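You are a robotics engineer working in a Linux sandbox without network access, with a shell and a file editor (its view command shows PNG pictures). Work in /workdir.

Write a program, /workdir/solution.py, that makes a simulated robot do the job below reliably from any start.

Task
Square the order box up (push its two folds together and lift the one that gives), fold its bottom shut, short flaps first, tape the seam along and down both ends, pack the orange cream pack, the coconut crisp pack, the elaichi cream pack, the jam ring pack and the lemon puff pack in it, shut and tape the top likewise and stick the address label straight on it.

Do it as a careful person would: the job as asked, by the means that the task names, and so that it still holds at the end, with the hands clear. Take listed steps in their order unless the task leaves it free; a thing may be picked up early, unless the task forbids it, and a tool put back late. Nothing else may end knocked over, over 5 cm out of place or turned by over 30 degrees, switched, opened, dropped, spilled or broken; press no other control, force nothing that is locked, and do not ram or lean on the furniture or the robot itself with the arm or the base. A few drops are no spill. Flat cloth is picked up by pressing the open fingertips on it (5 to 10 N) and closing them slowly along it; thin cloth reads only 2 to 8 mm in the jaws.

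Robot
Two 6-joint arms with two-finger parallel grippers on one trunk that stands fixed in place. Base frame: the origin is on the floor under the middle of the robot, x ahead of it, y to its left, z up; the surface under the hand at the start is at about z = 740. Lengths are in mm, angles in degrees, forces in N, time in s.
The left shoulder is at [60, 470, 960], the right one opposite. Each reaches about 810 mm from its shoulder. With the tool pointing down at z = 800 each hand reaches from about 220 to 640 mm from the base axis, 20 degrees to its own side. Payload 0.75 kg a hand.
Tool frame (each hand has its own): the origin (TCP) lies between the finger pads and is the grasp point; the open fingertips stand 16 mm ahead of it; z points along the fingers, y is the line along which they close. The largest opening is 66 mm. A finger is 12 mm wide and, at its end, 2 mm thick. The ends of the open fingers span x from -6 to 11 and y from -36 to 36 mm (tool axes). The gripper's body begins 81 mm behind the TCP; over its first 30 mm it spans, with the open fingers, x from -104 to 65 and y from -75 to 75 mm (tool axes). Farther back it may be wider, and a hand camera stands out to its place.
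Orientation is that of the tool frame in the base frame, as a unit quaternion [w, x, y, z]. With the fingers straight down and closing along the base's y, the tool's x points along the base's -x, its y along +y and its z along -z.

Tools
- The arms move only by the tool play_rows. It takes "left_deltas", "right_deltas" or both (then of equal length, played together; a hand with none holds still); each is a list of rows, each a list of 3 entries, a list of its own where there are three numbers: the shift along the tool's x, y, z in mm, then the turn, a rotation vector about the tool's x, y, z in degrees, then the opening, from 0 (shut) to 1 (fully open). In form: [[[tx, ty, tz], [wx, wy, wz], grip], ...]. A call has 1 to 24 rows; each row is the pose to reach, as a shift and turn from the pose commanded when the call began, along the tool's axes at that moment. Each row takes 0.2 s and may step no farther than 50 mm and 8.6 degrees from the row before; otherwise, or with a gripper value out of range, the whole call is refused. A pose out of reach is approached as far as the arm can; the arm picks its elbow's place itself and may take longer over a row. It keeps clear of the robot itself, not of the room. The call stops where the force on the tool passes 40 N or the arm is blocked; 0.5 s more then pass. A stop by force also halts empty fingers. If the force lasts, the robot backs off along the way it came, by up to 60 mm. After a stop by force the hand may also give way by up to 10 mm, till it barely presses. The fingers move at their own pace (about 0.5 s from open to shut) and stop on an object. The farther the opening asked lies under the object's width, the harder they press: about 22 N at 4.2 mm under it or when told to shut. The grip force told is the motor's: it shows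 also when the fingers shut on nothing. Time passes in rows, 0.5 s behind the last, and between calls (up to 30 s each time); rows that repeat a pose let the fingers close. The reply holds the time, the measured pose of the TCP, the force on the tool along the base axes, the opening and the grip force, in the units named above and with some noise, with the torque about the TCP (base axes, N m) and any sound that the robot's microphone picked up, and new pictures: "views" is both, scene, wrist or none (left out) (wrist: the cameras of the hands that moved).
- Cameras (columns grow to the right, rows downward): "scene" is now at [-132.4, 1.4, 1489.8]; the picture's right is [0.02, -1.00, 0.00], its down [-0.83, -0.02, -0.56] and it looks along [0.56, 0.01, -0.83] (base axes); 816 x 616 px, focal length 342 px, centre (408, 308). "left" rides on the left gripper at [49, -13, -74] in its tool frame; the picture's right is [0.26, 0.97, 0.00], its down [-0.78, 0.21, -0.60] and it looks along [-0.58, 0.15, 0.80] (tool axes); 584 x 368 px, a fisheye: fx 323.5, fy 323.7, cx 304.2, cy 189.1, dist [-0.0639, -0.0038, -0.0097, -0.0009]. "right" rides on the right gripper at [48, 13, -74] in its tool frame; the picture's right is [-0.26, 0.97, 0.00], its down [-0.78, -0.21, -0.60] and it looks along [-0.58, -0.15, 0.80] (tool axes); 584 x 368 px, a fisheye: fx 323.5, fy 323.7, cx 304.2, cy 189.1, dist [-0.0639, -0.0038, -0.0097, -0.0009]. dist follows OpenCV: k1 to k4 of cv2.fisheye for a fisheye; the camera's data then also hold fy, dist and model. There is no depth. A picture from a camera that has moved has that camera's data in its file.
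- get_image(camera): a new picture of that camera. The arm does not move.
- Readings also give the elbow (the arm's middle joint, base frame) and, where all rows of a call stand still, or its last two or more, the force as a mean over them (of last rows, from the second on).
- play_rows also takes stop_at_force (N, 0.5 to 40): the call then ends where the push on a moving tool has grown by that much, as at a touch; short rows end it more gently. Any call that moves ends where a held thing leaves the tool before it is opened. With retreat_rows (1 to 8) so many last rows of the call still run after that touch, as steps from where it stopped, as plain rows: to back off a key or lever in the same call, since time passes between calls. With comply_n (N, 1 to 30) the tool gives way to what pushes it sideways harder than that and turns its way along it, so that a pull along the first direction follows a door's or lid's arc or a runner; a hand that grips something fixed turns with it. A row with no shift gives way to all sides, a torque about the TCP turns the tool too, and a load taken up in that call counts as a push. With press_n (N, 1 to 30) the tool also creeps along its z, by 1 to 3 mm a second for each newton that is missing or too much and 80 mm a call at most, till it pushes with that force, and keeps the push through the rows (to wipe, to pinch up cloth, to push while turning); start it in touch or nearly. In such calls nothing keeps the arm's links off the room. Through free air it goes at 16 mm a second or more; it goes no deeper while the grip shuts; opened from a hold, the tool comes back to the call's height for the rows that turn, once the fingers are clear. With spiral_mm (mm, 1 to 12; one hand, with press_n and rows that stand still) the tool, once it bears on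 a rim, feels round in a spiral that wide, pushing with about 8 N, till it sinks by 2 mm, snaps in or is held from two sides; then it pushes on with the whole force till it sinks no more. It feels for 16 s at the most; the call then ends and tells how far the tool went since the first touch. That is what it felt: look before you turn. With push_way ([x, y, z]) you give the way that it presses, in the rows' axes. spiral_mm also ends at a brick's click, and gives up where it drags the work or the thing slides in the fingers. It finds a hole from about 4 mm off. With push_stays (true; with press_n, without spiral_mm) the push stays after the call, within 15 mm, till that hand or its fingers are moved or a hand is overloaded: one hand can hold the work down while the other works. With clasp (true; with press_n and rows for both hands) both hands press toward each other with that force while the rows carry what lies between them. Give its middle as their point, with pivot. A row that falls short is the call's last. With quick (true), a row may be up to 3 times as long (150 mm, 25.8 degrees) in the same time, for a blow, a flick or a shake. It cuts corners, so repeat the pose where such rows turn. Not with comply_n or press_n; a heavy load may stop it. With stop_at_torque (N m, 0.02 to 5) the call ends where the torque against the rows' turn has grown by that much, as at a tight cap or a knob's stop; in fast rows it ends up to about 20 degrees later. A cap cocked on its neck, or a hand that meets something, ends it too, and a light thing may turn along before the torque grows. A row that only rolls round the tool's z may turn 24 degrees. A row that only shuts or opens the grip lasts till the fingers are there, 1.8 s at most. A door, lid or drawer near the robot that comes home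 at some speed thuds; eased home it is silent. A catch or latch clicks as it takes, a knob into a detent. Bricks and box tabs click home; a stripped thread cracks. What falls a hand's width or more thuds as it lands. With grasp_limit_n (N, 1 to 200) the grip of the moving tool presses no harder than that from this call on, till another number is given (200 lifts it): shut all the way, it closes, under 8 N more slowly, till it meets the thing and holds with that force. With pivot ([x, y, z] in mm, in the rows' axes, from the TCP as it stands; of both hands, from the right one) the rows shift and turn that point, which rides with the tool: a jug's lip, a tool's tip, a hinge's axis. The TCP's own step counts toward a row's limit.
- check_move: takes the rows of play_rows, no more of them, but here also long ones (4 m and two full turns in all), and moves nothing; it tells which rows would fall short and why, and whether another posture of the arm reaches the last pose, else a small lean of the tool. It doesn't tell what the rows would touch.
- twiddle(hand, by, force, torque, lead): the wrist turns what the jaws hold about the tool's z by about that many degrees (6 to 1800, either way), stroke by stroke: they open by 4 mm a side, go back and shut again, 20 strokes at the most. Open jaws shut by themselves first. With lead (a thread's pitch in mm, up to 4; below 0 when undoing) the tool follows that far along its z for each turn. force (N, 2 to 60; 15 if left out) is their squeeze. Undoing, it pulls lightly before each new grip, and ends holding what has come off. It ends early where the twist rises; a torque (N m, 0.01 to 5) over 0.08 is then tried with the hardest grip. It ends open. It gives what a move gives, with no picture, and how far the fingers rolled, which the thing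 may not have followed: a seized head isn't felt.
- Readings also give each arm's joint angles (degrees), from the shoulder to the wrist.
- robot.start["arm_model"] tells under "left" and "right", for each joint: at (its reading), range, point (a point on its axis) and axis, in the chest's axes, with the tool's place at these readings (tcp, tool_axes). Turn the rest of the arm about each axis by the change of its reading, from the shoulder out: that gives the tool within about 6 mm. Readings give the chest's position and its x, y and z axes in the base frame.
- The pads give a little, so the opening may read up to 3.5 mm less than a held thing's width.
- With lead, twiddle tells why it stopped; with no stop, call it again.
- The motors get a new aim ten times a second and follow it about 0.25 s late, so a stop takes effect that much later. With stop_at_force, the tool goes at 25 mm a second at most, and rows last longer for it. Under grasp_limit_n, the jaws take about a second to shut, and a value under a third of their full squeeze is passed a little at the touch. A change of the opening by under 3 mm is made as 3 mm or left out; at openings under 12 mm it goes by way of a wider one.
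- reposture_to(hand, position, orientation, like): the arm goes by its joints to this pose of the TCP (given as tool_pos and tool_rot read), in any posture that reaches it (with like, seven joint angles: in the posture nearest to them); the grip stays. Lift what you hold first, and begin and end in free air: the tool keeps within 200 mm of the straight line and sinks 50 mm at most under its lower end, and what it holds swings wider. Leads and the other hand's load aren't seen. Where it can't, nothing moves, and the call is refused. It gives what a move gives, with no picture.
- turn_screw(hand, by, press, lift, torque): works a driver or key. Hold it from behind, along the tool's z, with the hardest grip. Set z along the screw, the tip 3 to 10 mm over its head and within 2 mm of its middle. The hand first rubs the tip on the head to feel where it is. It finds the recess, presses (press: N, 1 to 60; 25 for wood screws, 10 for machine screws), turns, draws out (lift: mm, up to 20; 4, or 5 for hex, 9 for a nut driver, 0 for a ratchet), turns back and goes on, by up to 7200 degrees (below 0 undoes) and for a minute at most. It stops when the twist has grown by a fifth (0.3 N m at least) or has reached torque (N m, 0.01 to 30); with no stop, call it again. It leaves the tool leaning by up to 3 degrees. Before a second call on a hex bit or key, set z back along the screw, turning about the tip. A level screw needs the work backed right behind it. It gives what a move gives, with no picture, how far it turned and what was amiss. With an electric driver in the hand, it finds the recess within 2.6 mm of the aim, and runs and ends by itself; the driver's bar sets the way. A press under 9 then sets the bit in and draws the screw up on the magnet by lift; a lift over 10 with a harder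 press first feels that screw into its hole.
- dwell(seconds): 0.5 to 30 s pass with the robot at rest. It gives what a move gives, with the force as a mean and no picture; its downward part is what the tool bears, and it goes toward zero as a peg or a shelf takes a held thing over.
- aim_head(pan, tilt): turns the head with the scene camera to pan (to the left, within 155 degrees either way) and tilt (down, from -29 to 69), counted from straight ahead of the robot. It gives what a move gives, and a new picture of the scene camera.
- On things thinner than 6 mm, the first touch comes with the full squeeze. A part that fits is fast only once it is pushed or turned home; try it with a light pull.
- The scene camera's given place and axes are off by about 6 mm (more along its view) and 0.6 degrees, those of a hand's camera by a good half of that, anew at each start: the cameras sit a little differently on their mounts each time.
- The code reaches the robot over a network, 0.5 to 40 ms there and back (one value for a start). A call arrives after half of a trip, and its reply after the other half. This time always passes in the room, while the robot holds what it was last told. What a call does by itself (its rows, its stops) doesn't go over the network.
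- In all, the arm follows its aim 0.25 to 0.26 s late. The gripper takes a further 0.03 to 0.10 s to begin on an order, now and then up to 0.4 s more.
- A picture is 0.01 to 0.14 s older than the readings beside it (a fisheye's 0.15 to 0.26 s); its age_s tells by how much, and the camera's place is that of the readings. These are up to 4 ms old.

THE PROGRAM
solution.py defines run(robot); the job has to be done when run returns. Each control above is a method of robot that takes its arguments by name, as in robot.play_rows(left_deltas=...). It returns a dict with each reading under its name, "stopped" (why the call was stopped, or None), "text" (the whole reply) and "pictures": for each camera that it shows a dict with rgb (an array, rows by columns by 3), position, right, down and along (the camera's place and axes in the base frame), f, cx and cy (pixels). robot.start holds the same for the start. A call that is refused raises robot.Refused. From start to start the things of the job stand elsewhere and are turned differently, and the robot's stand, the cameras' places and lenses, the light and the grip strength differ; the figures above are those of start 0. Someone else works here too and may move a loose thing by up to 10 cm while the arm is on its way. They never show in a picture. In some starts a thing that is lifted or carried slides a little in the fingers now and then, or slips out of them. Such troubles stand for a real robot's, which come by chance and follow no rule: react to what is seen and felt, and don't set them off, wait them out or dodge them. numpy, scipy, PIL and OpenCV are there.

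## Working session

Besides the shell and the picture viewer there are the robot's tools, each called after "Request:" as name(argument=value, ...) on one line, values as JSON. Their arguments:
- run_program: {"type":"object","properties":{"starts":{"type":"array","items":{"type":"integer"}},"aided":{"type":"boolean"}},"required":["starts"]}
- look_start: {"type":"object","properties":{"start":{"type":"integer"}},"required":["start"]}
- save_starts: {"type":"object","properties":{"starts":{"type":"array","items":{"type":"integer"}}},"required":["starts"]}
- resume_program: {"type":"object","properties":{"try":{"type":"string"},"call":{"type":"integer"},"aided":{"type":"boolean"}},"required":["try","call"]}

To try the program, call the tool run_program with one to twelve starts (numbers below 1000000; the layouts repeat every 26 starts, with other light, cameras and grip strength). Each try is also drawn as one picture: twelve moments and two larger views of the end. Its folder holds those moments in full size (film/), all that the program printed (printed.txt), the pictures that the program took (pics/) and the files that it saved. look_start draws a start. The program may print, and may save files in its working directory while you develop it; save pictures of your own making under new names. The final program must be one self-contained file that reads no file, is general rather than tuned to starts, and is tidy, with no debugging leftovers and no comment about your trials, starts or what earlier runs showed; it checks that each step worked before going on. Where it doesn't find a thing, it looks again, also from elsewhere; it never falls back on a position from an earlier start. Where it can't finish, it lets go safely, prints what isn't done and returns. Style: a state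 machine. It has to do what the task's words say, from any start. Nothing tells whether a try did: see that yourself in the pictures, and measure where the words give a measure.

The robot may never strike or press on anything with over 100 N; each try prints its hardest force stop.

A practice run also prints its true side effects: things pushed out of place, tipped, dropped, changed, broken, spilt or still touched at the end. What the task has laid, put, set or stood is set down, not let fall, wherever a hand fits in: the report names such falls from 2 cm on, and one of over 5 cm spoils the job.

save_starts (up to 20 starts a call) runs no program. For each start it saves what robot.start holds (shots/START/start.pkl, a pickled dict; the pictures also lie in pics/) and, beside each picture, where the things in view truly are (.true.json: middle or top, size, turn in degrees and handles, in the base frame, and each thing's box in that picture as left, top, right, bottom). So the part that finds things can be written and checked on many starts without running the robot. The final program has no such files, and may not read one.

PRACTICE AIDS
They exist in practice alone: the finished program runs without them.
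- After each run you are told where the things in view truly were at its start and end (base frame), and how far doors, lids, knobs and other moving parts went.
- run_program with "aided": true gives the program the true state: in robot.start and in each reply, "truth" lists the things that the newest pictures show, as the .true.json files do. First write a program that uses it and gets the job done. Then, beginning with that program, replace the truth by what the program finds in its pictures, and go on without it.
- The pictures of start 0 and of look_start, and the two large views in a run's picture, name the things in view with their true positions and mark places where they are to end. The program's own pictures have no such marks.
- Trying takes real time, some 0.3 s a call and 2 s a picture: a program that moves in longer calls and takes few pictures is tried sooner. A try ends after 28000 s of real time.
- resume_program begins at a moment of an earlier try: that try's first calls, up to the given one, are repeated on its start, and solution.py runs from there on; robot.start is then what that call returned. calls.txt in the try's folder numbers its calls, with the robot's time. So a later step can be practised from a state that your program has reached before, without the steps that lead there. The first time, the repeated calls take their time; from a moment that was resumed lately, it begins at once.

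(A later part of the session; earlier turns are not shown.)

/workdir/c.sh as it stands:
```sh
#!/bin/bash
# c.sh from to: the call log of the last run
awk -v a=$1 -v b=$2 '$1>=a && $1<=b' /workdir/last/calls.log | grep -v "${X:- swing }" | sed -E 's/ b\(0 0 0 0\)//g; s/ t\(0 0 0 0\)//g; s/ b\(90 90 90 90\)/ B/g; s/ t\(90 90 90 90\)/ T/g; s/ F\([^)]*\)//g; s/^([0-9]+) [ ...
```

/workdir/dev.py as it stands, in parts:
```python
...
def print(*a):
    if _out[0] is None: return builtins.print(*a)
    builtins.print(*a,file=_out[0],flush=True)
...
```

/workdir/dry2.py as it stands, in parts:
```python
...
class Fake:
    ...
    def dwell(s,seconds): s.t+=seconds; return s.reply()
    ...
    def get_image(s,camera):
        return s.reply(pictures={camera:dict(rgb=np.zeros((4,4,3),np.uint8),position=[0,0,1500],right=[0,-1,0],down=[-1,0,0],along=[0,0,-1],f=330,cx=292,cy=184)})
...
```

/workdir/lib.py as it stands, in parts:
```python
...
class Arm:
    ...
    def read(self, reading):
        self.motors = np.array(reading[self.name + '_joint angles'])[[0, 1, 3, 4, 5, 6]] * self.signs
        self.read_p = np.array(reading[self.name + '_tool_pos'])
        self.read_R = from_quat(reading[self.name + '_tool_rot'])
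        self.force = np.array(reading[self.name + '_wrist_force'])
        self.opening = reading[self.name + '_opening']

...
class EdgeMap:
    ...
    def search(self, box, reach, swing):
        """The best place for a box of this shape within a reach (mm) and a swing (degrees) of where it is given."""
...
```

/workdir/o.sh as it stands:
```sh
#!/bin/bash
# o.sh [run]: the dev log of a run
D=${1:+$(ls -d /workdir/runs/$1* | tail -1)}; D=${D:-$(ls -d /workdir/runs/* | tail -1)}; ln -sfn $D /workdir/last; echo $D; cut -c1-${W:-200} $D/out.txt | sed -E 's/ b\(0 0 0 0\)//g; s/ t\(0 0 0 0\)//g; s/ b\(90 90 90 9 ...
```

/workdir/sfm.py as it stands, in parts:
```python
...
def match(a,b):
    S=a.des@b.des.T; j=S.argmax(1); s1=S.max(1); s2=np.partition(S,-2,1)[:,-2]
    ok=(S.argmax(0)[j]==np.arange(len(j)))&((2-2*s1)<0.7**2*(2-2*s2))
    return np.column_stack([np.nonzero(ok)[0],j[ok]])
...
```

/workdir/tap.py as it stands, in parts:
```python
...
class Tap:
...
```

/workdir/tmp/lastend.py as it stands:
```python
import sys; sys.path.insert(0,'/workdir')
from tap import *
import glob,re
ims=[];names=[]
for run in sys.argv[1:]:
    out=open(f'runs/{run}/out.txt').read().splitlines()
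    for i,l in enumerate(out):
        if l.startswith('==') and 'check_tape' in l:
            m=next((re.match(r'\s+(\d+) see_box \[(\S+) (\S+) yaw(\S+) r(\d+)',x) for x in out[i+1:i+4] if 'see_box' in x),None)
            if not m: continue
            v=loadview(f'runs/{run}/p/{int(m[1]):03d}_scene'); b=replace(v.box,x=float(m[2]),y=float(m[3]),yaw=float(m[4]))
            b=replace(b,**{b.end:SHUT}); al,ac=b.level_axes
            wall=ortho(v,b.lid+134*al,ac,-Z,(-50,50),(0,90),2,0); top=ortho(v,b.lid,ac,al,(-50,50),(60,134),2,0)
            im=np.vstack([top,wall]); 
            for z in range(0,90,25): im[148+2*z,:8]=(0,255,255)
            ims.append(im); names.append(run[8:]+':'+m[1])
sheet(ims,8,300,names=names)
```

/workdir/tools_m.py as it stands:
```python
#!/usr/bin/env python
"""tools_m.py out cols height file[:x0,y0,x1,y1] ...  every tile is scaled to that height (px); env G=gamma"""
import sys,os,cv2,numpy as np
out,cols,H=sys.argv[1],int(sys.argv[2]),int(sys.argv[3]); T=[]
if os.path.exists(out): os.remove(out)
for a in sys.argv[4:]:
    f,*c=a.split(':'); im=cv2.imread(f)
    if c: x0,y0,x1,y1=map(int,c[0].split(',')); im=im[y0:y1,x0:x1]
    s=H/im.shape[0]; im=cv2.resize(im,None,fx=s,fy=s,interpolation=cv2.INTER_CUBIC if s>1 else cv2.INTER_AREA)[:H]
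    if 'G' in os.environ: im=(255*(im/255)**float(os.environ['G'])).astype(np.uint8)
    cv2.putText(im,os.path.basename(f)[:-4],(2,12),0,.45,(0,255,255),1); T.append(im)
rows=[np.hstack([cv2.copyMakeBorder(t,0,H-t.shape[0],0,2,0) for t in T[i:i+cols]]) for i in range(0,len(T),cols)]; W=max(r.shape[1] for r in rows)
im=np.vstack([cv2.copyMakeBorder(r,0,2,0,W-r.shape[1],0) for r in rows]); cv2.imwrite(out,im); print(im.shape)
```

Request:
run_program(starts=[0,2,5,6,8,9], aided=true)

```text
start 0: the program ran to its end; ended at 752 s after 485 calls; force stops 0; side effects: none; picture: runs/087_start0/film.png
truly, at the start (base frame, mm): order box middle [471.0, 92.0, 742.0], turned -98.0 degrees; orange cream pack middle [373.0, 400.0, 766.0], turned -94.0 degrees; order box inside top [425.0, 98.0, 833.0], turned -98.0 degrees; coconut crisp pack middle [437.0, 400.0, 766.0], turned -97.0 degrees; elaichi cream pack middle [500.0, 389.0, 766.0], turned -93.0 degrees; jam ring pack middle [565.0, 389.0, 766.0], turned -96.0 degrees; lemon puff pack middle [628.0, 378.0, 766.0], turned -94.0 degrees; address label middle [687.0, -190.0, 815.0], turned -90.0 degrees; order box back bottom flap middle [350.0, -74.0, 752.0], turned to 0.0 degrees (shut 90.0, open 0.0); order box back wall middle [448.0, -87.0, 752.0], turned to 178.0 degrees (shut 90.0, open 0.0); order box front bottom flap middle [373.0, 105.0, 742.0], turned to 0.0 degrees (shut 90.0, open 0.0); order box left bottom flap middle [383.0, 144.0, 749.0], turned to 0.0 degrees (shut 90.0, open 0.0); order box left wall middle [477.0, 131.0, 749.0], turned to 2.0 degrees (shut 90.0, open 0.0); order box back top flap middle [546.0, -100.0, 752.0], turned to 0.0 degrees (shut 90.0,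 open 0.0); order tray middle [501.0, 392.0, 746.0], turned -95.0 degrees; order box front top flap middle [569.0, 79.0, 742.0], turned to 0.0 degrees (shut 90.0, open 0.0)
truly, at the end (base frame, mm): order box middle [358.0, -32.0, 884.0], turned -108.0 degrees; orange cream pack middle [373.0, 400.0, 766.0], turned -94.0 degrees; order box inside top [445.0, -61.0, 931.0], turned -108.0 degrees; coconut crisp pack middle [437.0, 400.0, 766.0], turned -97.0 degrees; elaichi cream pack middle [500.0, 389.0, 766.0], turned -93.0 degrees; jam ring pack middle [565.0, 389.0, 766.0], turned -96.0 degrees; lemon puff pack middle [628.0, 378.0, 766.0], turned -94.0 degrees; address label middle [687.0, -190.0, 815.0], turned -90.0 degrees; order box right wall middle [402.0, -189.0, 884.0], turned to 88.1 degrees (shut 90.0, open 0.0); order box right bottom flap middle [418.0, -146.0, 934.0], turned to 88.9 degrees (shut 90.0, open 0.0); order tray middle [501.0, 392.0, 746.0], turned -95.0 degrees
truly, parts that move: order box back bottom flap turns from 90 (shut) to 0 (open) degrees: 0 at the start, 0 to 90.3 on the way, 53.5 at the end; order box back wall turns from 90 (shut) to 0 (open) degrees: 178 at the start, 45 to 178 on the way, 91.9 at the end; order box front bottom flap turns from 90 (shut) to 0 (open) degrees: 0 at the start, 0 to 90.3 on the way, 39.4 at the end; order box left bottom flap turns from 90 (shut) to 0 (open) degrees: 0 at the start, -4.6 to 145.5 on the way, 88.7 at the end; order box left wall turns from 90 (shut) to 0 (open) degrees: 2 at the start, 2 to 135 on the way, 88 at the end; order box back top flap turns from 90 (shut) to 0 (open) degrees: 0 at the start, -4.8 to 2.7 on the way, 0.2 at the end; order box front top flap turns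 from 90 (shut) to 0 (open) degrees: 0 at the start, -0.6 to 8.8 on the way, 0.6 at the end; order box left top flap turns from 90 (shut) to 0 (open) degrees: 0 at the start, 0 to 0 on the way, -0 at the end
tape_seam: the right arm was stopped on its way
check_tape: the right arm cannot look at [ 600. -157.  919.]
check_tape: the right arm cannot look at [ 599. -158.  919.]
check_tape: the right arm cannot look at [ 599. -158.  919.]
check_tape: the right arm cannot look at [ 599. -157.  919.]
check_tape: the right arm cannot look at [ 600. -158.  919.]

start 2: the program ran to its end; ended at 745 s after 495 calls; force stops 0; side effects: none; picture: runs/087_start2/film.png
truly, at the start (base frame, mm): order box middle [467.0, 104.0, 742.0], turned -82.0 degrees; orange cream pack middle [367.0, 371.0, 766.0], turned -84.0 degrees; order box inside top [420.0, 97.0, 833.0], turned -82.0 degrees; coconut crisp pack middle [431.0, 382.0, 766.0], turned -87.0 degrees; elaichi cream pack middle [495.0, 381.0, 766.0], turned -83.0 degrees; jam ring pack middle [558.0, 393.0, 766.0], turned -86.0 degrees; lemon puff pack middle [622.0, 392.0, 766.0], turned -84.0 degrees; address label middle [700.0, -188.0, 815.0], turned -91.0 degrees; order box back bottom flap middle [394.0, -88.0, 752.0], turned to 0.0 degrees (shut 90.0, open 0.0); order box front bottom flap middle [369.0, 90.0, 742.0], turned to 0.0 degrees (shut 90.0, open 0.0); order box left bottom flap middle [367.0, 130.0, 749.0], turned to 0.0 degrees (shut 90.0, open 0.0); order box back wall middle [492.0, -74.0, 752.0], turned to 178.0 degrees (shut 90.0, open 0.0); order box left wall middle [461.0, 143.0, 749.0], turned to 2.0 degrees (shut 90.0, open 0.0); order tray middle [495.0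, 384.0, 746.0], turned -85.0 degrees; order box back top flap middle [590.0, -60.0, 752.0], turned to 0.0 degrees (shut 90.0, open 0.0); order box front top flap middle [564.0, 118.0, 742.0], turned to 0.0 degrees (shut 90.0, open 0.0)
truly, at the end (base frame, mm): order box middle [334.0, -181.0, 884.0], turned -36.0 degrees; orange cream pack middle [367.0, 371.0, 766.0], turned -84.0 degrees; order box inside top [388.0, -107.0, 931.0], turned -36.0 degrees; coconut crisp pack middle [431.0, 382.0, 766.0], turned -87.0 degrees; elaichi cream pack middle [495.0, 381.0, 766.0], turned -83.0 degrees; jam ring pack middle [558.0, 393.0, 766.0], turned -86.0 degrees; lemon puff pack middle [622.0, 392.0, 766.0], turned -84.0 degrees; address label middle [700.0, -188.0, 815.0], turned -91.0 degrees; order box front bottom flap middle [361.0, -145.0, 937.0], turned to 90.0 degrees (shut 90.0, open 0.0); order tray middle [495.0, 384.0, 746.0], turned -85.0 degrees
truly, parts that move: order box back bottom flap turns from 90 (shut) to 0 (open) degrees: 0 at the start, 0 to 90.3 on the way, 89.8 at the end; order box front bottom flap turns from 90 (shut) to 0 (open) degrees: 0 at the start, 0 to 90.3 on the way, 90 at the end; order box left bottom flap turns from 90 (shut) to 0 (open) degrees: 0 at the start, -4.3 to 144.8 on the way, 89.7 at the end; order box back wall turns from 90 (shut) to 0 (open) degrees: 178 at the start, 45 to 178 on the way, 88 at the end; order box left wall turns from 90 (shut) to 0 (open) degrees: 2 at the start, 2 to 135 on the way, 92 at the end; order box back top flap turns from 90 (shut) to 0 (open) degrees: 0 at the start, -0.8 to 1.6 on the way, 0.7 at the end; order box front top flap turns from 90 (shut) to 0 (open) degrees: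 0 at the start, -0.5 to 0.3 on the way, 0.3 at the end; order box left top flap turns from 90 (shut) to 0 (open) degrees: 0 at the start, 0 to 0 on the way, 0 at the end
Tape is missing: onto seam, down last end
tape_seam: the right arm was stopped on its way
tape_seam: the tape gun is not to be seen
tape_seam: the tape gun is not to be seen
tape_seam: the tape gun is not to be seen
tape_seam: the tape gun is not to be seen
Not done: tape its bottom, pack the orange cream pack, pack the coconut crisp pack, pack the elaichi cream pack, pack the jam ring pack, pack the lemon puff pack, shut its top, tape its top, stick the label on, put the tape gun back

start 5: the program ran to its end; ended at 1136 s after 813 calls; force stops 0; side effects: order pack4 was dropped, not set down; jam ring pack was let fall 17 cm into its place; picture: runs/087_start5/film.png
truly, at the start (base frame, mm): order box middle [420.0, 103.0, 742.0], turned -90.0 degrees; orange cream pack middle [312.0, 358.0, 766.0], turned -85.0 degrees; order box inside top [373.0, 103.0, 833.0], turned -90.0 degrees; coconut crisp pack middle [375.0, 368.0, 766.0], turned -88.0 degrees; elaichi cream pack middle [439.0, 366.0, 766.0], turned -84.0 degrees; jam ring pack middle [503.0, 376.0, 766.0], turned -87.0 degrees; lemon puff pack middle [567.0, 375.0, 766.0], turned -85.0 degrees; address label middle [637.0, -190.0, 815.0], turned -90.0 degrees; order box back bottom flap middle [322.0, -78.0, 752.0], turned to 0.0 degrees (shut 90.0, open 0.0); order box back wall middle [421.0, -77.0, 752.0], turned to 178.0 degrees (shut 90.0, open 0.0); order box front bottom flap middle [321.0, 102.0, 742.0], turned to 0.0 degrees (shut 90.0, open 0.0); order box left bottom flap middle [325.0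, 142.0, 749.0], turned to 0.0 degrees (shut 90.0, open 0.0); order box left wall middle [420.0, 143.0, 749.0], turned to 2.0 degrees (shut 90.0, open 0.0); order box back top flap middle [520.0, -76.0, 752.0], turned to 0.0 degrees (shut 90.0, open 0.0); order box front top flap middle [519.0, 104.0, 742.0], turned to 0.0 degrees (shut 90.0, open 0.0); order tray middle [439.0, 369.0, 746.0], turned -86.0 degrees
truly, at the end (base frame, mm): order box middle [472.0, 37.0, 795.0], turned -88.0 degrees; orange cream pack middle [393.0, -67.0, 769.0], turned 1.0 degrees; coconut crisp pack middle [389.0, -20.0, 769.0], turned 1.0 degrees; elaichi cream pack middle [386.0, 60.0, 766.0], turned 1.0 degrees; jam ring pack middle [389.0, 22.0, 799.0], turned 1.0 degrees; lemon puff pack middle [567.0, 375.0, 766.0], turned -85.0 degrees; address label middle [637.0, -190.0, 815.0], turned -90.0 degrees; order box left top flap middle [377.0, 170.0, 890.0], turned to 0.0 degrees (shut 90.0, open 0.0); order tray middle [439.0, 370.0, 746.0], turned -86.0 degrees
truly, parts that move: order box back bottom flap turns from 90 (shut) to 0 (open) degrees: 0 at the start, 0 to 90.3 on the way, 90.1 at the end; order box back wall turns from 90 (shut) to 0 (open) degrees: 178 at the start, 45 to 178 on the way, 88 at the end; order box front bottom flap turns from 90 (shut) to 0 (open) degrees: 0 at the start, 0 to 90.3 on the way, 90.1 at the end; order box left bottom flap turns from 90 (shut) to 0 (open) degrees: 0 at the start, -4.8 to 145 on the way, 89.8 at the end; order box left wall turns from 90 (shut) to 0 (open) degrees: 2 at the start, 2 to 135 on the way, 92 at the end; order box back top flap turns from 90 (shut) to 0 (open) degrees: 0 at the start, -1.2 to 1.4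 on the way, 1.4 at the end; order box front top flap turns from 90 (shut) to 0 (open) degrees: 0 at the start, -0.6 to 0.8 on the way, -0.1 at the end; order box left top flap turns from 90 (shut) to 0 (open) degrees: 0 at the start, 0 to 0 on the way, 0 at the end
pack: the coconut crisp pack has been moved
pack: stopped in row 3 (left hand): the held thing left the tool; the commanded pose is now the measured one
pack: the jam ring pack is not to be seen
pack: the jam ring pack is not to be seen
pack: the jam ring pack is not to be seen
pack: the jam ring pack is not to be seen

start 6: the program ran to its end; ended at 754 s after 465 calls; force stops 0; side effects: none; picture: runs/087_start6/film.png
truly, at the start (base frame, mm): order box middle [422.0, 193.0, 742.0], turned -88.0 degrees; orange cream pack middle [325.0, 427.0, 766.0], turned -84.0 degrees; order box inside top [375.0, 192.0, 833.0], turned -88.0 degrees; coconut crisp pack middle [388.0, 439.0, 766.0], turned -87.0 degrees; elaichi cream pack middle [452.0, 438.0, 766.0], turned -83.0 degrees; jam ring pack middle [515.0, 450.0, 766.0], turned -86.0 degrees; lemon puff pack middle [580.0, 450.0, 766.0], turned -84.0 degrees; address label middle [637.0, -140.0, 815.0], turned -90.0 degrees; order box back bottom flap middle [328.0, 10.0, 752.0], turned to 0.0 degrees (shut 90.0, open 0.0); order box back wall middle [427.0, 13.0, 752.0], turned to 178.0 degrees (shut 90.0, open 0.0); order box front bottom flap middle [323.0, 190.0, 742.0], turned to 0.0 degrees (shut 90.0, open 0.0); order box left bottom flap middle [326.0, 231.0, 749.0], turned to 0.0 degrees (shut 90.0, open 0.0); order box left wall middle [421.0, 233.0, 749.0], turned to 2.0 degrees (shut 90.0, open 0.0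); order box back top flap middle [526.0, 16.0, 752.0], turned to 0.0 degrees (shut 90.0, open 0.0); order tray middle [452.0, 441.0, 746.0], turned -85.0 degrees; order box left top flap middle [516.0, 236.0, 749.0], turned to 0.0 degrees (shut 90.0, open 0.0)
truly, at the end (base frame, mm): order box middle [297.0, -35.0, 884.0], turned -91.0 degrees; orange cream pack middle [325.0, 427.0, 766.0], turned -84.0 degrees; order box inside top [389.0, -37.0, 931.0], turned -91.0 degrees; coconut crisp pack middle [388.0, 439.0, 766.0], turned -87.0 degrees; elaichi cream pack middle [452.0, 438.0, 766.0], turned -83.0 degrees; jam ring pack middle [515.0, 450.0, 766.0], turned -86.0 degrees; lemon puff pack middle [580.0, 450.0, 766.0], turned -84.0 degrees; address label middle [637.0, -140.0, 815.0], turned -90.0 degrees; order tray middle [452.0, 441.0, 746.0], turned -85.0 degrees; order box right wall middle [387.0, -167.0, 884.0], turned to 91.0 degrees (shut 90.0, open 0.0); order box right bottom flap middle [386.0, -121.0, 933.0], turned to 89.9 degrees (shut 90.0, open 0.0)
truly, parts that move: order box back bottom flap turns from 90 (shut) to 0 (open) degrees: 0 at the start, -1.3 to 90.3 on the way, 90.2 at the end; order box back wall turns from 90 (shut) to 0 (open) degrees: 178 at the start, 45 to 178 on the way, 89 at the end; order box front bottom flap turns from 90 (shut) to 0 (open) degrees: 0 at the start, -1.2 to 90.3 on the way, 90.1 at the end; order box left bottom flap turns from 90 (shut) to 0 (open) degrees: 0 at the start, -3.7 to 145.3 on the way, 89.9 at the end; order box left wall turns from 90 (shut) to 0 (open) degrees: 2 at the start, 2 to 135 on the way, 91 at the end; order box back top flap turns from 90 (shut) to 0 (open) degrees: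 0 at the start, -0.8 to 1.2 on the way, -0.7 at the end; order box left top flap turns from 90 (shut) to 0 (open) degrees: 0 at the start, 0 to 0 on the way, 0 at the end; order box front top flap turns from 90 (shut) to 0 (open) degrees: 0 at the start, -0.2 to 2 on the way, 0.4 at the end
stand_upright: stopped in row 3 (left hand): the held thing left the tool; the commanded pose is now the measured one
stand_upright: the right arm has no posture for [564. -88. 987.]
stand_upright: the right arm has no posture for [564. -89. 987.]
stand_upright: the right arm has no posture for [564. -88. 987.]
stand_upright: the right arm has no posture for [564. -89. 987.]
stand_upright: the right arm has no posture for [564. -89. 987.]
Not done: pack the orange cream pack, pack the coconut crisp pack, pack the elaichi cream pack, pack the jam ring pack, pack the lemon puff pack, shut its top, tape its top, stick the label on, put the tape gun back

start 8: the program ran to its end; ended at 1336 s after 903 calls; force stops 0; side effects: none; picture: runs/087_start8/film.png
truly, at the start (base frame, mm): order box middle [454.0, 101.0, 742.0], turned -86.0 degrees; orange cream pack middle [377.0, 357.0, 766.0], turned -81.0 degrees; order box inside top [407.0, 98.0, 833.0], turned -86.0 degrees; coconut crisp pack middle [440.0, 371.0, 766.0], turned -84.0 degrees; elaichi cream pack middle [504.0, 374.0, 766.0], turned -80.0 degrees; jam ring pack middle [567.0, 388.0, 766.0], turned -83.0 degrees; lemon puff pack middle [631.0, 391.0, 766.0], turned -81.0 degrees; address label middle [680.0, -188.0, 815.0], turned -90.0 degrees; order box front bottom flap middle [356.0, 94.0, 742.0], turned to 0.0 degrees (shut 90.0, open 0.0); order box left bottom flap middle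 [357.0, 134.0, 749.0], turned to 0.0 degrees (shut 90.0, open 0.0); order box back bottom flap middle [367.0, -85.0, 752.0], turned to 0.0 degrees (shut 90.0, open 0.0); order box left wall middle [452.0, 141.0, 749.0], turned to 2.0 degrees (shut 90.0, open 0.0); order box back wall middle [466.0, -79.0, 752.0], turned to 178.0 degrees (shut 90.0, open 0.0); order tray middle [504.0, 377.0, 746.0], turned -82.0 degrees; order box front top flap middle [553.0, 107.0, 742.0], turned to 0.0 degrees (shut 90.0, open 0.0); order box left top flap middle [546.0, 147.0, 749.0], turned to 0.0 degrees (shut 90.0, open 0.0)
truly, at the end (base frame, mm): order box middle [334.0, -181.0, 884.0], turned -37.0 degrees; orange cream pack middle [376.0, 366.0, 766.0], turned -80.0 degrees; order box inside top [388.0, -107.0, 931.0], turned -37.0 degrees; coconut crisp pack middle [440.0, 373.0, 766.0], turned -85.0 degrees; elaichi cream pack middle [504.0, 375.0, 766.0], turned -81.0 degrees; jam ring pack middle [567.0, 389.0, 766.0], turned -84.0 degrees; lemon puff pack middle [631.0, 391.0, 766.0], turned -82.0 degrees; address label middle [680.0, -188.0, 815.0], turned -90.0 degrees; order box front bottom flap middle [361.0, -144.0, 937.0], turned to 90.1 degrees (shut 90.0, open 0.0)
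truly, parts that move: order box front bottom flap turns from 90 (shut) to 0 (open) degrees: 0 at the start, 0 to 90.3 on the way, 90.1 at the end; order box left bottom flap turns from 90 (shut) to 0 (open) degrees: 0 at the start, -5.3 to 145.1 on the way, 90 at the end; order box back bottom flap turns from 90 (shut) to 0 (open) degrees: 0 at the start, 0 to 90.3 on the way, 90.2 at the end; order box left wall turns from 90 (shut) to 0 (open) degrees: 2 at the start, 2 to 135 on the way, 91.9 at the end; order box back wall turns from 90 (shut) to 0 (open) degrees: 178 at the start, 45 to 178 on the way, 88.1 at the end; order box front top flap turns from 90 (shut) to 0 (open) degrees: 0 at the start, -1.2 to 1.4 on the way, 0.1 at the end; order box left top flap turns from 90 (shut) to 0 (open) degrees: 0 at the start, 0 to 0 on the way, -0 at the end; order box back top flap turns from 90 (shut) to 0 (open) degrees: 0 at the start, -1 to 1.6 on the way, 1.3 at the end
Tape is missing: down last end
Tape is missing: down last end
Tape is missing: down last end
Tape is missing: down last end
Tape is missing: down last end
Tape is missing: down last end
Not done: tape its bottom, pack the orange cream pack, pack the coconut crisp pack, pack the elaichi cream pack, pack the jam ring pack, pack the lemon puff pack, shut its top, tape its top, stick the label on, put the tape gun back

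start 9: the program ran to its end; ended at 1304 s after 903 calls; force stops 0; side effects: none; picture: runs/087_start9/film.png
truly, at the start (base frame, mm): orange cream pack middle [348.0, 369.0, 766.0], turned -89.0 degrees; order box inside top [416.0, 103.0, 833.0], turned -86.0 degrees; coconut crisp pack middle [412.0, 376.0, 766.0], turned -92.0 degrees; elaichi cream pack middle [476.0, 370.0, 766.0], turned -88.0 degrees; jam ring pack middle [540.0, 376.0, 766.0], turned -91.0 degrees; lemon puff pack middle [604.0, 370.0, 766.0], turned -89.0 degrees; address label middle [698.0, -192.0, 815.0], turned -89.0 degrees; order box back bottom flap middle [377.0, -80.0, 752.0], turned to 0.0 degrees (shut 90.0, open 0.0); order box front bottom flap middle [364.0, 100.0, 742.0], turned to 0.0 degrees (shut 90.0, open 0.0); order box back wall middle [475.0, -73.0, 752.0], turned to 178.0 degrees (shut 90.0, open 0.0); order box left bottom flap middle [365.0, 140.0, 749.0], turned to 0.0 degrees (shut 90.0, open 0.0); order box left wall middle [460.0, 147.0, 749.0], turned to 2.0 degrees (shut 90.0, open 0.0); order box back top flap middle [574.0, -66.0, 752.0], turned to 0.0 degrees (shut 90.0, open 0.0); order box front top flap middle [561.0, 113.0, 742.0], turned to 0.0 degrees (shut 90.0, open 0.0); order box left top flap middle [555.0, 153.0, 749.0], turned to 0.0 degrees (shut 90.0, open 0.0); red tape gun middle [469.0, -269.0, 769.0], turned -9.0 degrees
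truly, at the end (base frame, mm): order box middle [335.0, -181.0, 884.0], turned -36.0 degrees; orange cream pack middle [347.0, 371.0, 766.0], turned -89.0 degrees; order box inside top [389.0, -106.0, 931.0], turned -36.0 degrees; coconut crisp pack middle [411.0, 377.0, 766.0], turned -92.0 degrees; elaichi cream pack middle [475.0, 371.0, 766.0], turned -88.0 degrees; jam ring pack middle [539.0, 376.0, 766.0], turned -91.0 degrees; lemon puff pack middle [603.0, 370.0, 766.0], turned -89.0 degrees; address label middle [698.0, -192.0, 815.0], turned -89.0 degrees; order box front bottom flap middle [362.0, -143.0, 937.0], turned to 89.9 degrees (shut 90.0, open 0.0); order tray middle [475.0, 374.0, 746.0], turned -90.0 degrees
truly, parts that move: order box back bottom flap turns from 90 (shut) to 0 (open) degrees: 0 at the start, 0 to 90.3 on the way, 90.2 at the end; order box front bottom flap turns from 90 (shut) to 0 (open) degrees: 0 at the start, 0 to 90.3 on the way, 89.9 at the end; order box back wall turns from 90 (shut) to 0 (open) degrees: 178 at the start, 45 to 178 on the way, 88.1 at the end; order box left bottom flap turns from 90 (shut) to 0 (open) degrees: 0 at the start, -5 to 145.1 on the way, 90 at the end; order box left wall turns from 90 (shut) to 0 (open) degrees: 2 at the start, 2 to 135 on the way, 91.9 at the end; order box back top flap turns from 90 (shut) to 0 (open) degrees: 0 at the start, -2.9 to 2.1 on the way, 2.1 at the end; order box front top flap turns from 90 (shut) to 0 (open) degrees: 0 at the start, -0.7 to 1.5 on the way, -0.3 at the end; order box left top flap turns from 90 (shut) to 0 (open) degrees: 0 at the start, 0 to 0 on the way, -0 at the end
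Tape is missing: down last end
Tape is missing: down last end
Tape is missing: down last end
Tape is missing: down last end
Tape is missing: down last end
Tape is missing: down last end
Not done: tape its bottom, pack the orange cream pack, pack the coconut crisp pack, pack the elaichi cream pack, pack the jam ring pack, pack the lemon puff pack, shut its top, tape its top, stick the label on, put the tape gun back
```

```bash
cd /workdir && cat > tmp/le.py <<'E'
import sys,re
for d in sys.argv[1:]:
  out=open(d+'/out.txt').read().splitlines(); calls={int(l.split()[0]):l for l in open(d+'/calls.log') if l.split()[0].isdigit()}
  for i,l in enumerate(out):
    m=re.match(r'\s+(\d+) roll_tape \(17\d, 2\d, 60\)',l)
    if m:
        n=int(m[1]); row=[]
        for k in range(n-4,n+6):
            c=calls.get(k,''); t=re.search(r'TR\((-?\d+) (-?\d+) (-?\d+)\)',c)
            h=re.search(r"'heard': '([^']*)'",c)
            row.append((f'{t[1]},{t[3]}' if t else '?')+(''.join(w.strip()[0].upper() for w in h[1].split(',')) if h else '')+('|' if k==n-1 else ''))
        res=next((x for x in out[i:] if '!!' in x or ('==' in x and 'check_tape' not in x)),'')
        print(d[5:],n,' '.join(row),' ->',re.sub(r'.*(missing: |== \d+ )','',res)[:28])
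E
python tmp/le.py runs/087_start*; python tmp/lastend.py 087_start8 087_start9 087_start2 087_start5 087_start6
```

```text
087_start0 388 -28,19 -8,19 17,18 17,17| 68,18 57,19 43,15 29,11 44,11 62,12  ->   !! at check_tape:1827/peek
087_start0 394 43,15 29,11 44,11 62,12| 78,11 68,11 37,14 24,11 46,9 61,12  ->   !! at check_tape:1827/peek
087_start2 339 114,10 122,18 123,32 119,29| 166,29 156,-2 150,-15R 151,-16 180,-45 184,-14  -> onto seam, down last end
087_start5 341 122,10R 137,14 135,31 132,29| 180,26 170,-7 149,-10R 149,-12 197,-49R 205,-21  -> stand_upright try0 t=635 rea
087_start6 334 115,12R 129,11 136,23 131,22| 178,18 167,-14 148,-26R 150,-52R 201,-60 205,-31  -> stand_upright try0 t=634 rea
087_start8 338 121,10R 131,21 131,34 128,31| 174,30 166,-1 113,11 107,11R 182,-33R 186,-6  -> down last end
087_start8 440 ? ? 85,30 136,32| 181,24 174,5 122,14 110,11R 185,-32 188,-3  -> down last end
087_start8 542 ? ? 86,33 135,35| 182,26 175,13 123,23 112,10R 185,-30 189,-1  -> down last end
087_start8 644 ? ? 80,30 131,37| 177,28 170,-4 149,-2R 150,-14 187,-33 190,-4  -> down last end
087_start8 746 ? ? 84,33 135,35| 181,26 172,5 123,14 110,12R 184,-30 190,-1  -> down last end
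087_start8 848 ? ? 79,35 129,37| 179,29 170,17 120,24 108,10R 184,-29R 188,-3  -> down last end
087_start9 338 116,12R 126,15 126,34 122,31| 167,31 162,-1 107,12RS 102,11R 177,-32R 181,-5  -> down last end
087_start9 439 ? ? 85,32 133,35| 181,27 174,4 123,14 109,10R 184,-30 188,-1  -> down last end
087_start9 541 ? ? 83,33 134,35| 181,26 174,12 121,19 109,11R 183,-31R 186,-2  -> down last end
087_start9 643 ? ? 86,31 135,36| 181,26 172,-7 149,-10R 150,-13 188,-33 192,-5  -> down last end
087_start9 747 ? ? 82,31 132,35| 179,27 171,7 120,13 107,12R 184,-35R 186,-4  -> down last end
087_start9 849 ? ? 85,32 136,33| 183,26 174,11 121,19 109,12R 184,-32 187,-1  -> down last end
```

View /workdir/tmp/m.png

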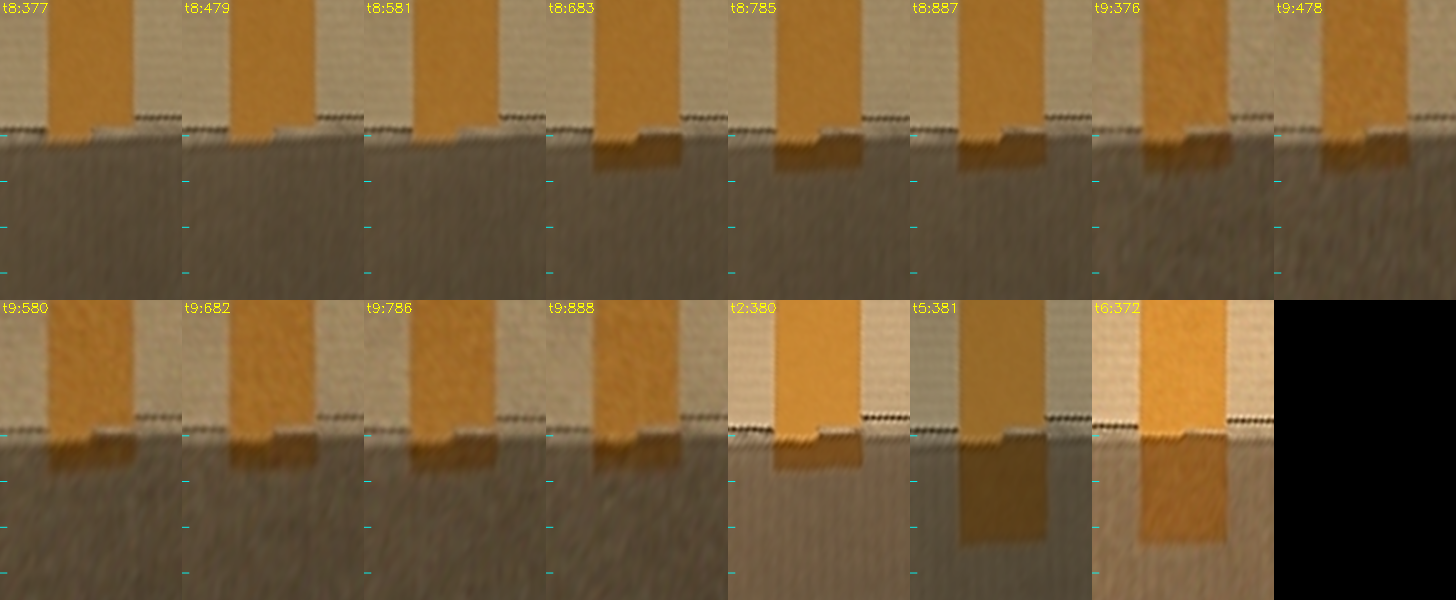

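```bash
cd /workdir && cat > solution.py <<'E'
import sys; sys.path.insert(0,"/workdir")
from tap import *
def run(robot):
    t=Tap(robot,339); t.dwell(seconds=0.5); t.get_image(camera='scene')
E
```

```text
(no output)
```

Request:
resume_program(try="087_start8", call=339, aided=true)

```text
start 8: the program ran to its end; ended at 580 s after 2 calls; force stops 0; side effects: order box back bottom is still touched; order gun is still touched; picture: runs/088_start8/film.png
truly, at the start (base frame, mm): order box middle [454.0, 101.0, 742.0], turned -86.0 degrees; orange cream pack middle [377.0, 357.0, 766.0], turned -81.0 degrees; order box inside top [407.0, 98.0, 833.0], turned -86.0 degrees; coconut crisp pack middle [440.0, 371.0, 766.0], turned -84.0 degrees; elaichi cream pack middle [504.0, 374.0, 766.0], turned -80.0 degrees; jam ring pack middle [567.0, 388.0, 766.0], turned -83.0 degrees; lemon puff pack middle [631.0, 391.0, 766.0], turned -81.0 degrees; address label middle [680.0, -188.0, 815.0], turned -90.0 degrees; order box front bottom flap middle [356.0, 94.0, 742.0], turned to 0.0 degrees (shut 90.0, open 0.0); order box left bottom flap middle [357.0, 134.0, 749.0], turned to 0.0 degrees (shut 90.0, open 0.0); order box back bottom flap middle [367.0, -85.0, 752.0], turned to 0.0 degrees (shut 90.0, open 0.0); order box left wall middle [452.0, 141.0, 749.0], turned to 2.0 degrees (shut 90.0, open 0.0); order box back wall middle [466.0, -79.0, 752.0], turned to 178.0 degrees (shut 90.0, open 0.0); order tray middle [504.0, 377.0, 746.0], turned -82.0 degrees; order box front top flap middle [553.0, 107.0, 742.0], turned to 0.0 degrees (shut 90.0, open 0.0); order box left top flap middle [546.0, 147.0, 749.0], turned to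 0.0 degrees (shut 90.0, open 0.0)
truly, at the end (base frame, mm): order box middle [333.0, -184.0, 884.0], turned -36.0 degrees; orange cream pack middle [376.0, 366.0, 766.0], turned -80.0 degrees; order box inside top [387.0, -110.0, 931.0], turned -36.0 degrees; coconut crisp pack middle [440.0, 373.0, 766.0], turned -85.0 degrees; elaichi cream pack middle [504.0, 375.0, 766.0], turned -81.0 degrees; jam ring pack middle [567.0, 389.0, 766.0], turned -84.0 degrees; lemon puff pack middle [631.0, 391.0, 766.0], turned -82.0 degrees; address label middle [680.0, -188.0, 815.0], turned -90.0 degrees; red tape gun middle [166.0, 53.0, 1041.0], turned -35.0 degrees; order box left bottom flap middle [316.0, -55.0, 933.0], turned to 90.0 degrees (shut 90.0, open 0.0); order box back bottom flap middle [409.0, -69.0, 937.0], turned to 90.2 degrees (shut 90.0, open 0.0); order box back wall middle [437.0, -32.0, 884.0], turned to 88.0 degrees (shut 90.0, open 0.0); order box left wall middle [279.0, -30.0, 884.0], turned to 92.0 degrees (shut 90.0, open 0.0); order box front bottom flap middle [360.0, -147.0, 937.0], turned to 90.2 degrees (shut 90.0, open 0.0); order box back top flap middle [437.0, -32.0, 785.0], turned to -0.4 degrees (shut 90.0, open 0.0); order box left top flap middle [279.0, -30.0, 789.0], turned to 0.0 degrees (shut 90.0, open 0.0)
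truly, parts that move: order box front bottom flap turns from 90 (shut) to 0 (open) degrees: 0 at the start, 0 to 90.3 on the way, 90.2 at the end; order box left bottom flap turns from 90 (shut) to 0 (open) degrees: 0 at the start, -5.3 to 145.1 on the way, 90 at the end; order box back bottom flap turns from 90 (shut) to 0 (open) degrees: 0 at the start, 0 to 90.3 on the way, 90.2 at the end; order box left wall turns from 90 (shut) to 0 (open) degrees: 2 at the start, 2 to 135 on the way, 92 at the end; order box back wall turns from 90 (shut) to 0 (open) degrees: 178 at the start, 45 to 178 on the way, 88 at the end; order box front top flap turns from 90 (shut) to 0 (open) degrees: 0 at the start, -1.7 to 2 on the way, 2 at the end; order box left top flap turns from 90 (shut) to 0 (open) degrees: 0 at the start, 0 to 0 on the way, 0 at the end; order box back top flap turns from 90 (shut) to 0 (open) degrees: 0 at the start, -2.7 to 4.6 on the way, -0.4 at the end
```

```bash
cd /workdir && ls runs/088_start8/p; ./tools_m.py tmp/m.png 1 600 runs/088_start8/p/341_scene.png:200,220,616,616
```

```text
341_scene.png
(602, 632, 3)
```

View /workdir/tmp/m.png

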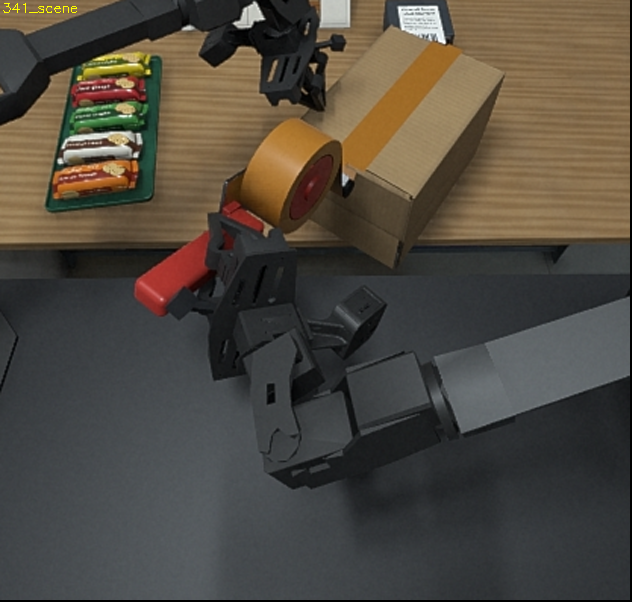

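```bash
cd /workdir && for d in runs/08[567]_start*; do python - "$d" <<'E'
import sys,re
d=sys.argv[1]
out=open(d+'/out.txt').read().splitlines(); calls={int(l.split()[0]):l for l in open(d+'/calls.log') if l.split()[0].isdigit()}
row=[]
for i,l in enumerate(out):
    m=re.match(r'\s+(\d+) roll_tape \(17\d, 2\d, 60\)',l)
    if m:
        c=calls.get(int(m[1])+2,''); t=re.search(r'lag\((\S+) (\S+) (\S+)\) push\((\S+) (\S+) (\S+)\).*TR\((-?\d+) (-?\d+) (-?\d+)\)',c)
        if t: v=list(map(int,t.groups())); row.append(f'[{v[6]},{v[8]}: lag{-.8*v[0]+.6*v[1]:.0f} f{-.8*v[3]+.6*v[4]:.0f}]')
if row: print(d[5:],*row)
E
done
```

```text
085_start1 [150,-31: lag-11 f-5] [149,-27: lag-7 f-7] [208,72: lag6 f0]
085_start2 [152,-39: lag-15 f-5] [150,-36: lag-14 f-5] [152,-50: lag-15 f-5] [151,-37: lag-15 f-5] [152,-40: lag-15 f-5] [152,-36: lag-17 f-4]
086_start19 [150,-12: lag-1 f-8] [149,-35: lag-12 f-5]
086_start2 [151,-38: lag-14 f-5] [152,-36: lag-15 f-5] [150,-21: lag-7 f-7] [152,-21: lag-8 f-6] [149,-37: lag-13 f-5] [150,-41: lag-18 f-4] [148,-30: lag-11 f-5] [148,-36: lag-16 f-5]
086_start5 [151,-28: lag-11 f-6]
086_start6 [150,-39: lag-11 f-6] [150,-38: lag-12 f-5] [150,-40: lag-13 f-5] [149,-37: lag-14 f-5] [151,-36: lag-15 f-5] [150,-39: lag-12 f-5]
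087_start0 [43,15: lag-7 f-9] [37,14: lag-15 f-8]
087_start2 [150,-15: lag3 f-9]
087_start5 [149,-10: lag-10 f-6]
087_start6 [148,-26: lag-12 f-5]
087_start8 [113,11: lag-35 f-0] [122,14: lag-32 f-0] [123,23: lag-33 f-0] [149,-2: lag-9 f-7] [123,14: lag-31 f-0] [120,24: lag-32 f-0]
087_start9 [107,12: lag-36 f0] [123,14: lag-30 f-0] [121,19: lag-33 f-0] [149,-10: lag-12 f-6] [120,13: lag-31 f-0] [121,19: lag-34 f-0]
```

```bash
cd /workdir && ./o.sh 087_start6 >/dev/null; n=$(grep -m1 "held thing" last/out.txt | awk '{print $2}'); ./c.sh $((n-16)) $((n+8)) | cut -c1-250; grep -A8 "stand_upright try1" last/out.txt | cut -c1-200
```

```text
383 seek:1293 look scene
384 approach:1348 L(257 519 1097) lag(0 0 -1) push(0 0 4) o52   [386.7 -113.9 yaw142.0 r180 s90 B]
387 approach:1348 R(256 -520 1098) lag(-1 -1 0) push(0 0 1) o53   [387.5 -114.3 yaw141.8 r180 s91 B t(0 0 -1 0)]
391 approach:1350 look scene
392 slide_box:1409 L(335 27 934) lag(-7 -5 1) push(1 -3 0) o52 | R(430 -250 933) lag(-2 5 1) push(-1 4 0) o53   [384.5 -114.5 yaw142.3 r180 s91 B]
393 slide_box:1410 L(465 86 934) lag(-9 -7 2) push(-1 -5 -2) o54 | R(313 -159 936) lag(10 -5 3) push(0 5 -2) o54   [389.9 -40.6 yaw91.3 r180 s91 B]
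396 slide_box:1411 L(479 99 932) lag(0 -1 1) push(-1 1 0) o52 | R(299 -159 931) lag(0 -1 1) push(0 0 0) o53   [388.9 -36.6 yaw89.1 r180 s91 B]
397 withdraw:1268 L(479 99 932) lag(0 -1 1) push(-1 1 0) o66   [388.9 -36.6 yaw89.1 r180 s91 B]
401 withdraw:1268 R(299 -160 931) lag(0 -1 1) push(1 1 -1) o66   [388.9 -36.6 yaw89.1 r180 s91 B]
402 lift_off:395 R(298 -162 1015) lag(1 0 0) push(-1 -1 1) o66   [388.9 -36.6 yaw89.1 r180 s91 B]
== 404 stand_upright try1 t=670 real=573 [388.7 -36.4 yaw89.1 r180 s91 b(90 90 90 90) t(0 0 0 0)]
    406 see_box [427.9 7.7 yaw179.6 r180 s90 b(90 90 90 90) t(0 0 0 0)] c0.14 T[388.7 -36.4 yaw89.1 r180 s91 b(90 90 90 90) t(0 0 0 0)]
  !! at stand_upright:1842/place_box:1368/slide_box:1408/approach_both:1357/approach:1349/reach:664/posture_for:658
  !! 410 stand_upright: the right arm has no posture for [564. -88. 987.]
== 415 stand_upright try2 t=685 real=583 [388.7 -36.4 yaw89.1 r180 s91 b(90 90 90 90) t(0 0 0 0)]
    417 see_box [427.9 7.4 yaw179.6 r180 s90 b(90 90 90 90) t(0 0 0 0)] c0.13 T[388.7 -36.4 yaw89.1 r180 s91 b(90 90 90 90) t(0 0 0 0)]
  !! at stand_upright:1842/place_box:1368/slide_box:1408/approach_both:1357/approach:1349/reach:664/posture_for:658
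  !! 421 stand_upright: the right arm has no posture for [564. -89. 987.]
== 426 stand_upright try3 t=701 real=593 [388.7 -36.4 yaw89.1 r180 s91 b(90 90 90 90) t(0 0 0 0)]
```

```bash
cd /workdir && ./o.sh 087_start0 | grep -A48 "== .* tape_seam try0" | cut -c1-170
```

```text
== 263 tape_seam try0 t=464 real=402 [387.5 -110.8 yaw143.9 r180 s92 B t(2 0 -1 0)]
    265 see_box [388.3 -108.9 yaw144.3 r180 s90 B] c0.17 T[387.2 -110.8 yaw143.8 r180 s92 B t(0 0 -1 0)]
    267 see_gun (587 -472 768) 23.8 T?
      273 fit tape (590 -467 768) 25 share 0.41 off (4 3 0)
    284 see_box [388.3 -109.1 yaw144.3 r180 s90 B] c0.16 T[387.3 -111.2 yaw144.0 r180 s92 B t(0 0 -1 0)]
    284 gun_sag 9 T(34 -5 -1 -4)tw0
  !! at tape_seam:1801/turn_gun:1533/travel:639/swing:332
  !! 289 tape_seam: the right arm was stopped on its way
== 289 tape_seam try1 t=494 real=427 [387.5 -111.1 yaw144.1 r180 s92 B t(0 0 -1 0)]
    293 see_box [389.2 -109.3 yaw144.2 r180 s90 B] c0.16 T[387.5 -111.3 yaw144.1 r180 s92 b(90 90 89 90) t(2 0 -1 0)]
    295 see_gun (499 -446 768) -93.2 T?
      302 fit tape (496 -446 768) -97 share 0.18 off (1 -3 0)
    314 see_box [388.9 -109.3 yaw144.2 r180 s90 B] c0.14 T[387.9 -111.6 yaw144.0 r180 s92 b(87 90 85 90) t(0 0 -1 0)]
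    314 gun_sag 7 T(34 -1 -2 -1)tw-3
    323 roll_tape (-172, 34, -15) rips 0  R(602 -250 1150) push(-1 -1 2) o22 TR(-169 -11 27) box(388 -112 144)
    325 see_gun_in_hand seat[35.   0.   0.  -1.2] T(36 4 3 2)tw-1 (-171 -9 31) TR(-169 -11 28) box(388 -112 144)
    333 roll_tape (-152, 34, -10) rips 2  R(573 -232 1161) push(0 0 0) o22 TR(-167 -13 22) box(387 -112 144)
    334 roll_tape (-116, 34, -10) rips 0  R(543 -211 1159) push(1 1 1) o22 TR(-128 -11 20) box(387 -112 144)
    336 see_roller seat[37.6  0.   0.  -1.2] aside 3 T(40 9 2 5)tw3 (-120 -8 33) TR(-128 -13 20) box(387 -112 144)
    346 roll_tape (np.float64(-57.0), 36, -10) rips 2  R(502 -189 1163) push(-3 2 1) o24 TR(-135 -6 15) box(375 -108 142)
    347 roll_tape (-50, 36, -10) rips 0  R(500 -188 1161) push(-3 3 2) o24 TR(-135 -4 13) box(375 -108 142)
    356 roll_tape (-55, 34, 24) rips 0  R(398 -105 1163) push(-2 -1 4) o22 TR(-132 25 22) box(372 -25 140)
    358 see_roller seat[41.   0.   0.  -1.2] aside 36 T(46 14 1 6)tw1 (-86 -1 30) TR(-129 25 20) box(372 -25 140)
    370 roll_tape (126, 36, 50) rips 0 SNAP R(192 50 1125) push(-1 -1 3) o21 TR(8 22 33) box(345 -18 125)
    372 roll_tape (-55, 34, 24) rips 0  R(404 -98 1169) push(-2 -2 1) o21 TR(-157 -36 26) box(347 -17 125)
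    374 see_roller seat[40.   0.   0.  -1.2] aside 36 T(49 17 2 8)tw3 (-100 5 38) TR(-157 -35 26) box(347 -17 125)
    386 roll_tape (126, 36, 50) rips 0  R(209 81 1125) push(-2 1 4) o20 TR(17 21 18) box(344 -15 122)
    387 roll_tape (124, 36, 50) rips 0  R(209 80 1125) push(-2 1 4) o20 TR(17 23 17) box(344 -15 122)
    388 roll_tape (172, 28, 60) rips 0  R(167 116 1119) push(-2 -2 -1) o19 TR(68 19 18) box(344 -14 122)
    393 roll_tape (180, 0, 58) rips 0  R(153 127 1082) push(-1 1 -1) o20 TR(62 -5 12) box(331 -25 126)
    394 roll_tape (172, 28, 60) rips 0  R(161 119 1114) push(0 -1 2) o20 TR(78 2 11) box(331 -25 125)
    399 roll_tape (180, 0, 58) rips 0  R(152 127 1084) push(-1 1 -1) o20 TR(61 -5 12) box(328 -27 125)
    401 roll_tape (208, 70, 45) rips 0  R(192 94 1196) push(-1 -2 3) o19 TR(114 18 48) box(328 -26 125)
== 401 check_tape try0 t=657 real=552 [328.2 -26.1 yaw124.9 r180 s88 b(35 90 89 90) t(6 0 -4 0)]
REFUSED reposture_to it found no way there; nothing moved (5 9 0 90 108 0 57)
REFUSED reposture_to it found no way there; nothing moved (-13 2 0 94 71 25 73)
    436 see_box [472.6 -114.3 yaw161.3 r180 s90 B] c0.12 T[445.1 -61.0 yaw71.5 r180 s88 b(90 90 90 89)]
  !! at check_tape:1827/peek:677
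  !! 436 check_tape: the right arm cannot look at [ 600. -157.  919.]
== 440 check_tape try1 t=704 real=582 [445.1 -61.0 yaw71.5 r180 s88 b(90 90 90 89)]
    445 see_box [473.2 -112.7 yaw160.2 r180 s90 B] c0.12 T[445.1 -61.0 yaw71.5 r180 s88 b(90 90 90 89)]
  !! at check_tape:1827/peek:677
  !! 445 check_tape: the right arm cannot look at [ 599. -158.  919.]
== 449 check_tape try2 t=714 real=589 [445.1 -61.0 yaw71.5 r180 s88 b(90 90 90 89)]
    454 see_box [472.5 -114.7 yaw161.3 r180 s90 B] c0.13 T[445.1 -61.0 yaw71.5 r180 s88 b(90 90 90 89)]
  !! at check_tape:1827/peek:677
  !! 454 check_tape: the right arm cannot look at [ 599. -158.  919.]
== 458 check_tape try3 t=724 real=597 [445.1 -61.0 yaw71.5 r180 s88 b(90 90 90 89)]
    463 see_box [472.5 -114.2 yaw161.3 r180 s90 B] c0.12 T[445.1 -61.0 yaw71.5 r180 s88 b(90 90 90 89)]
```

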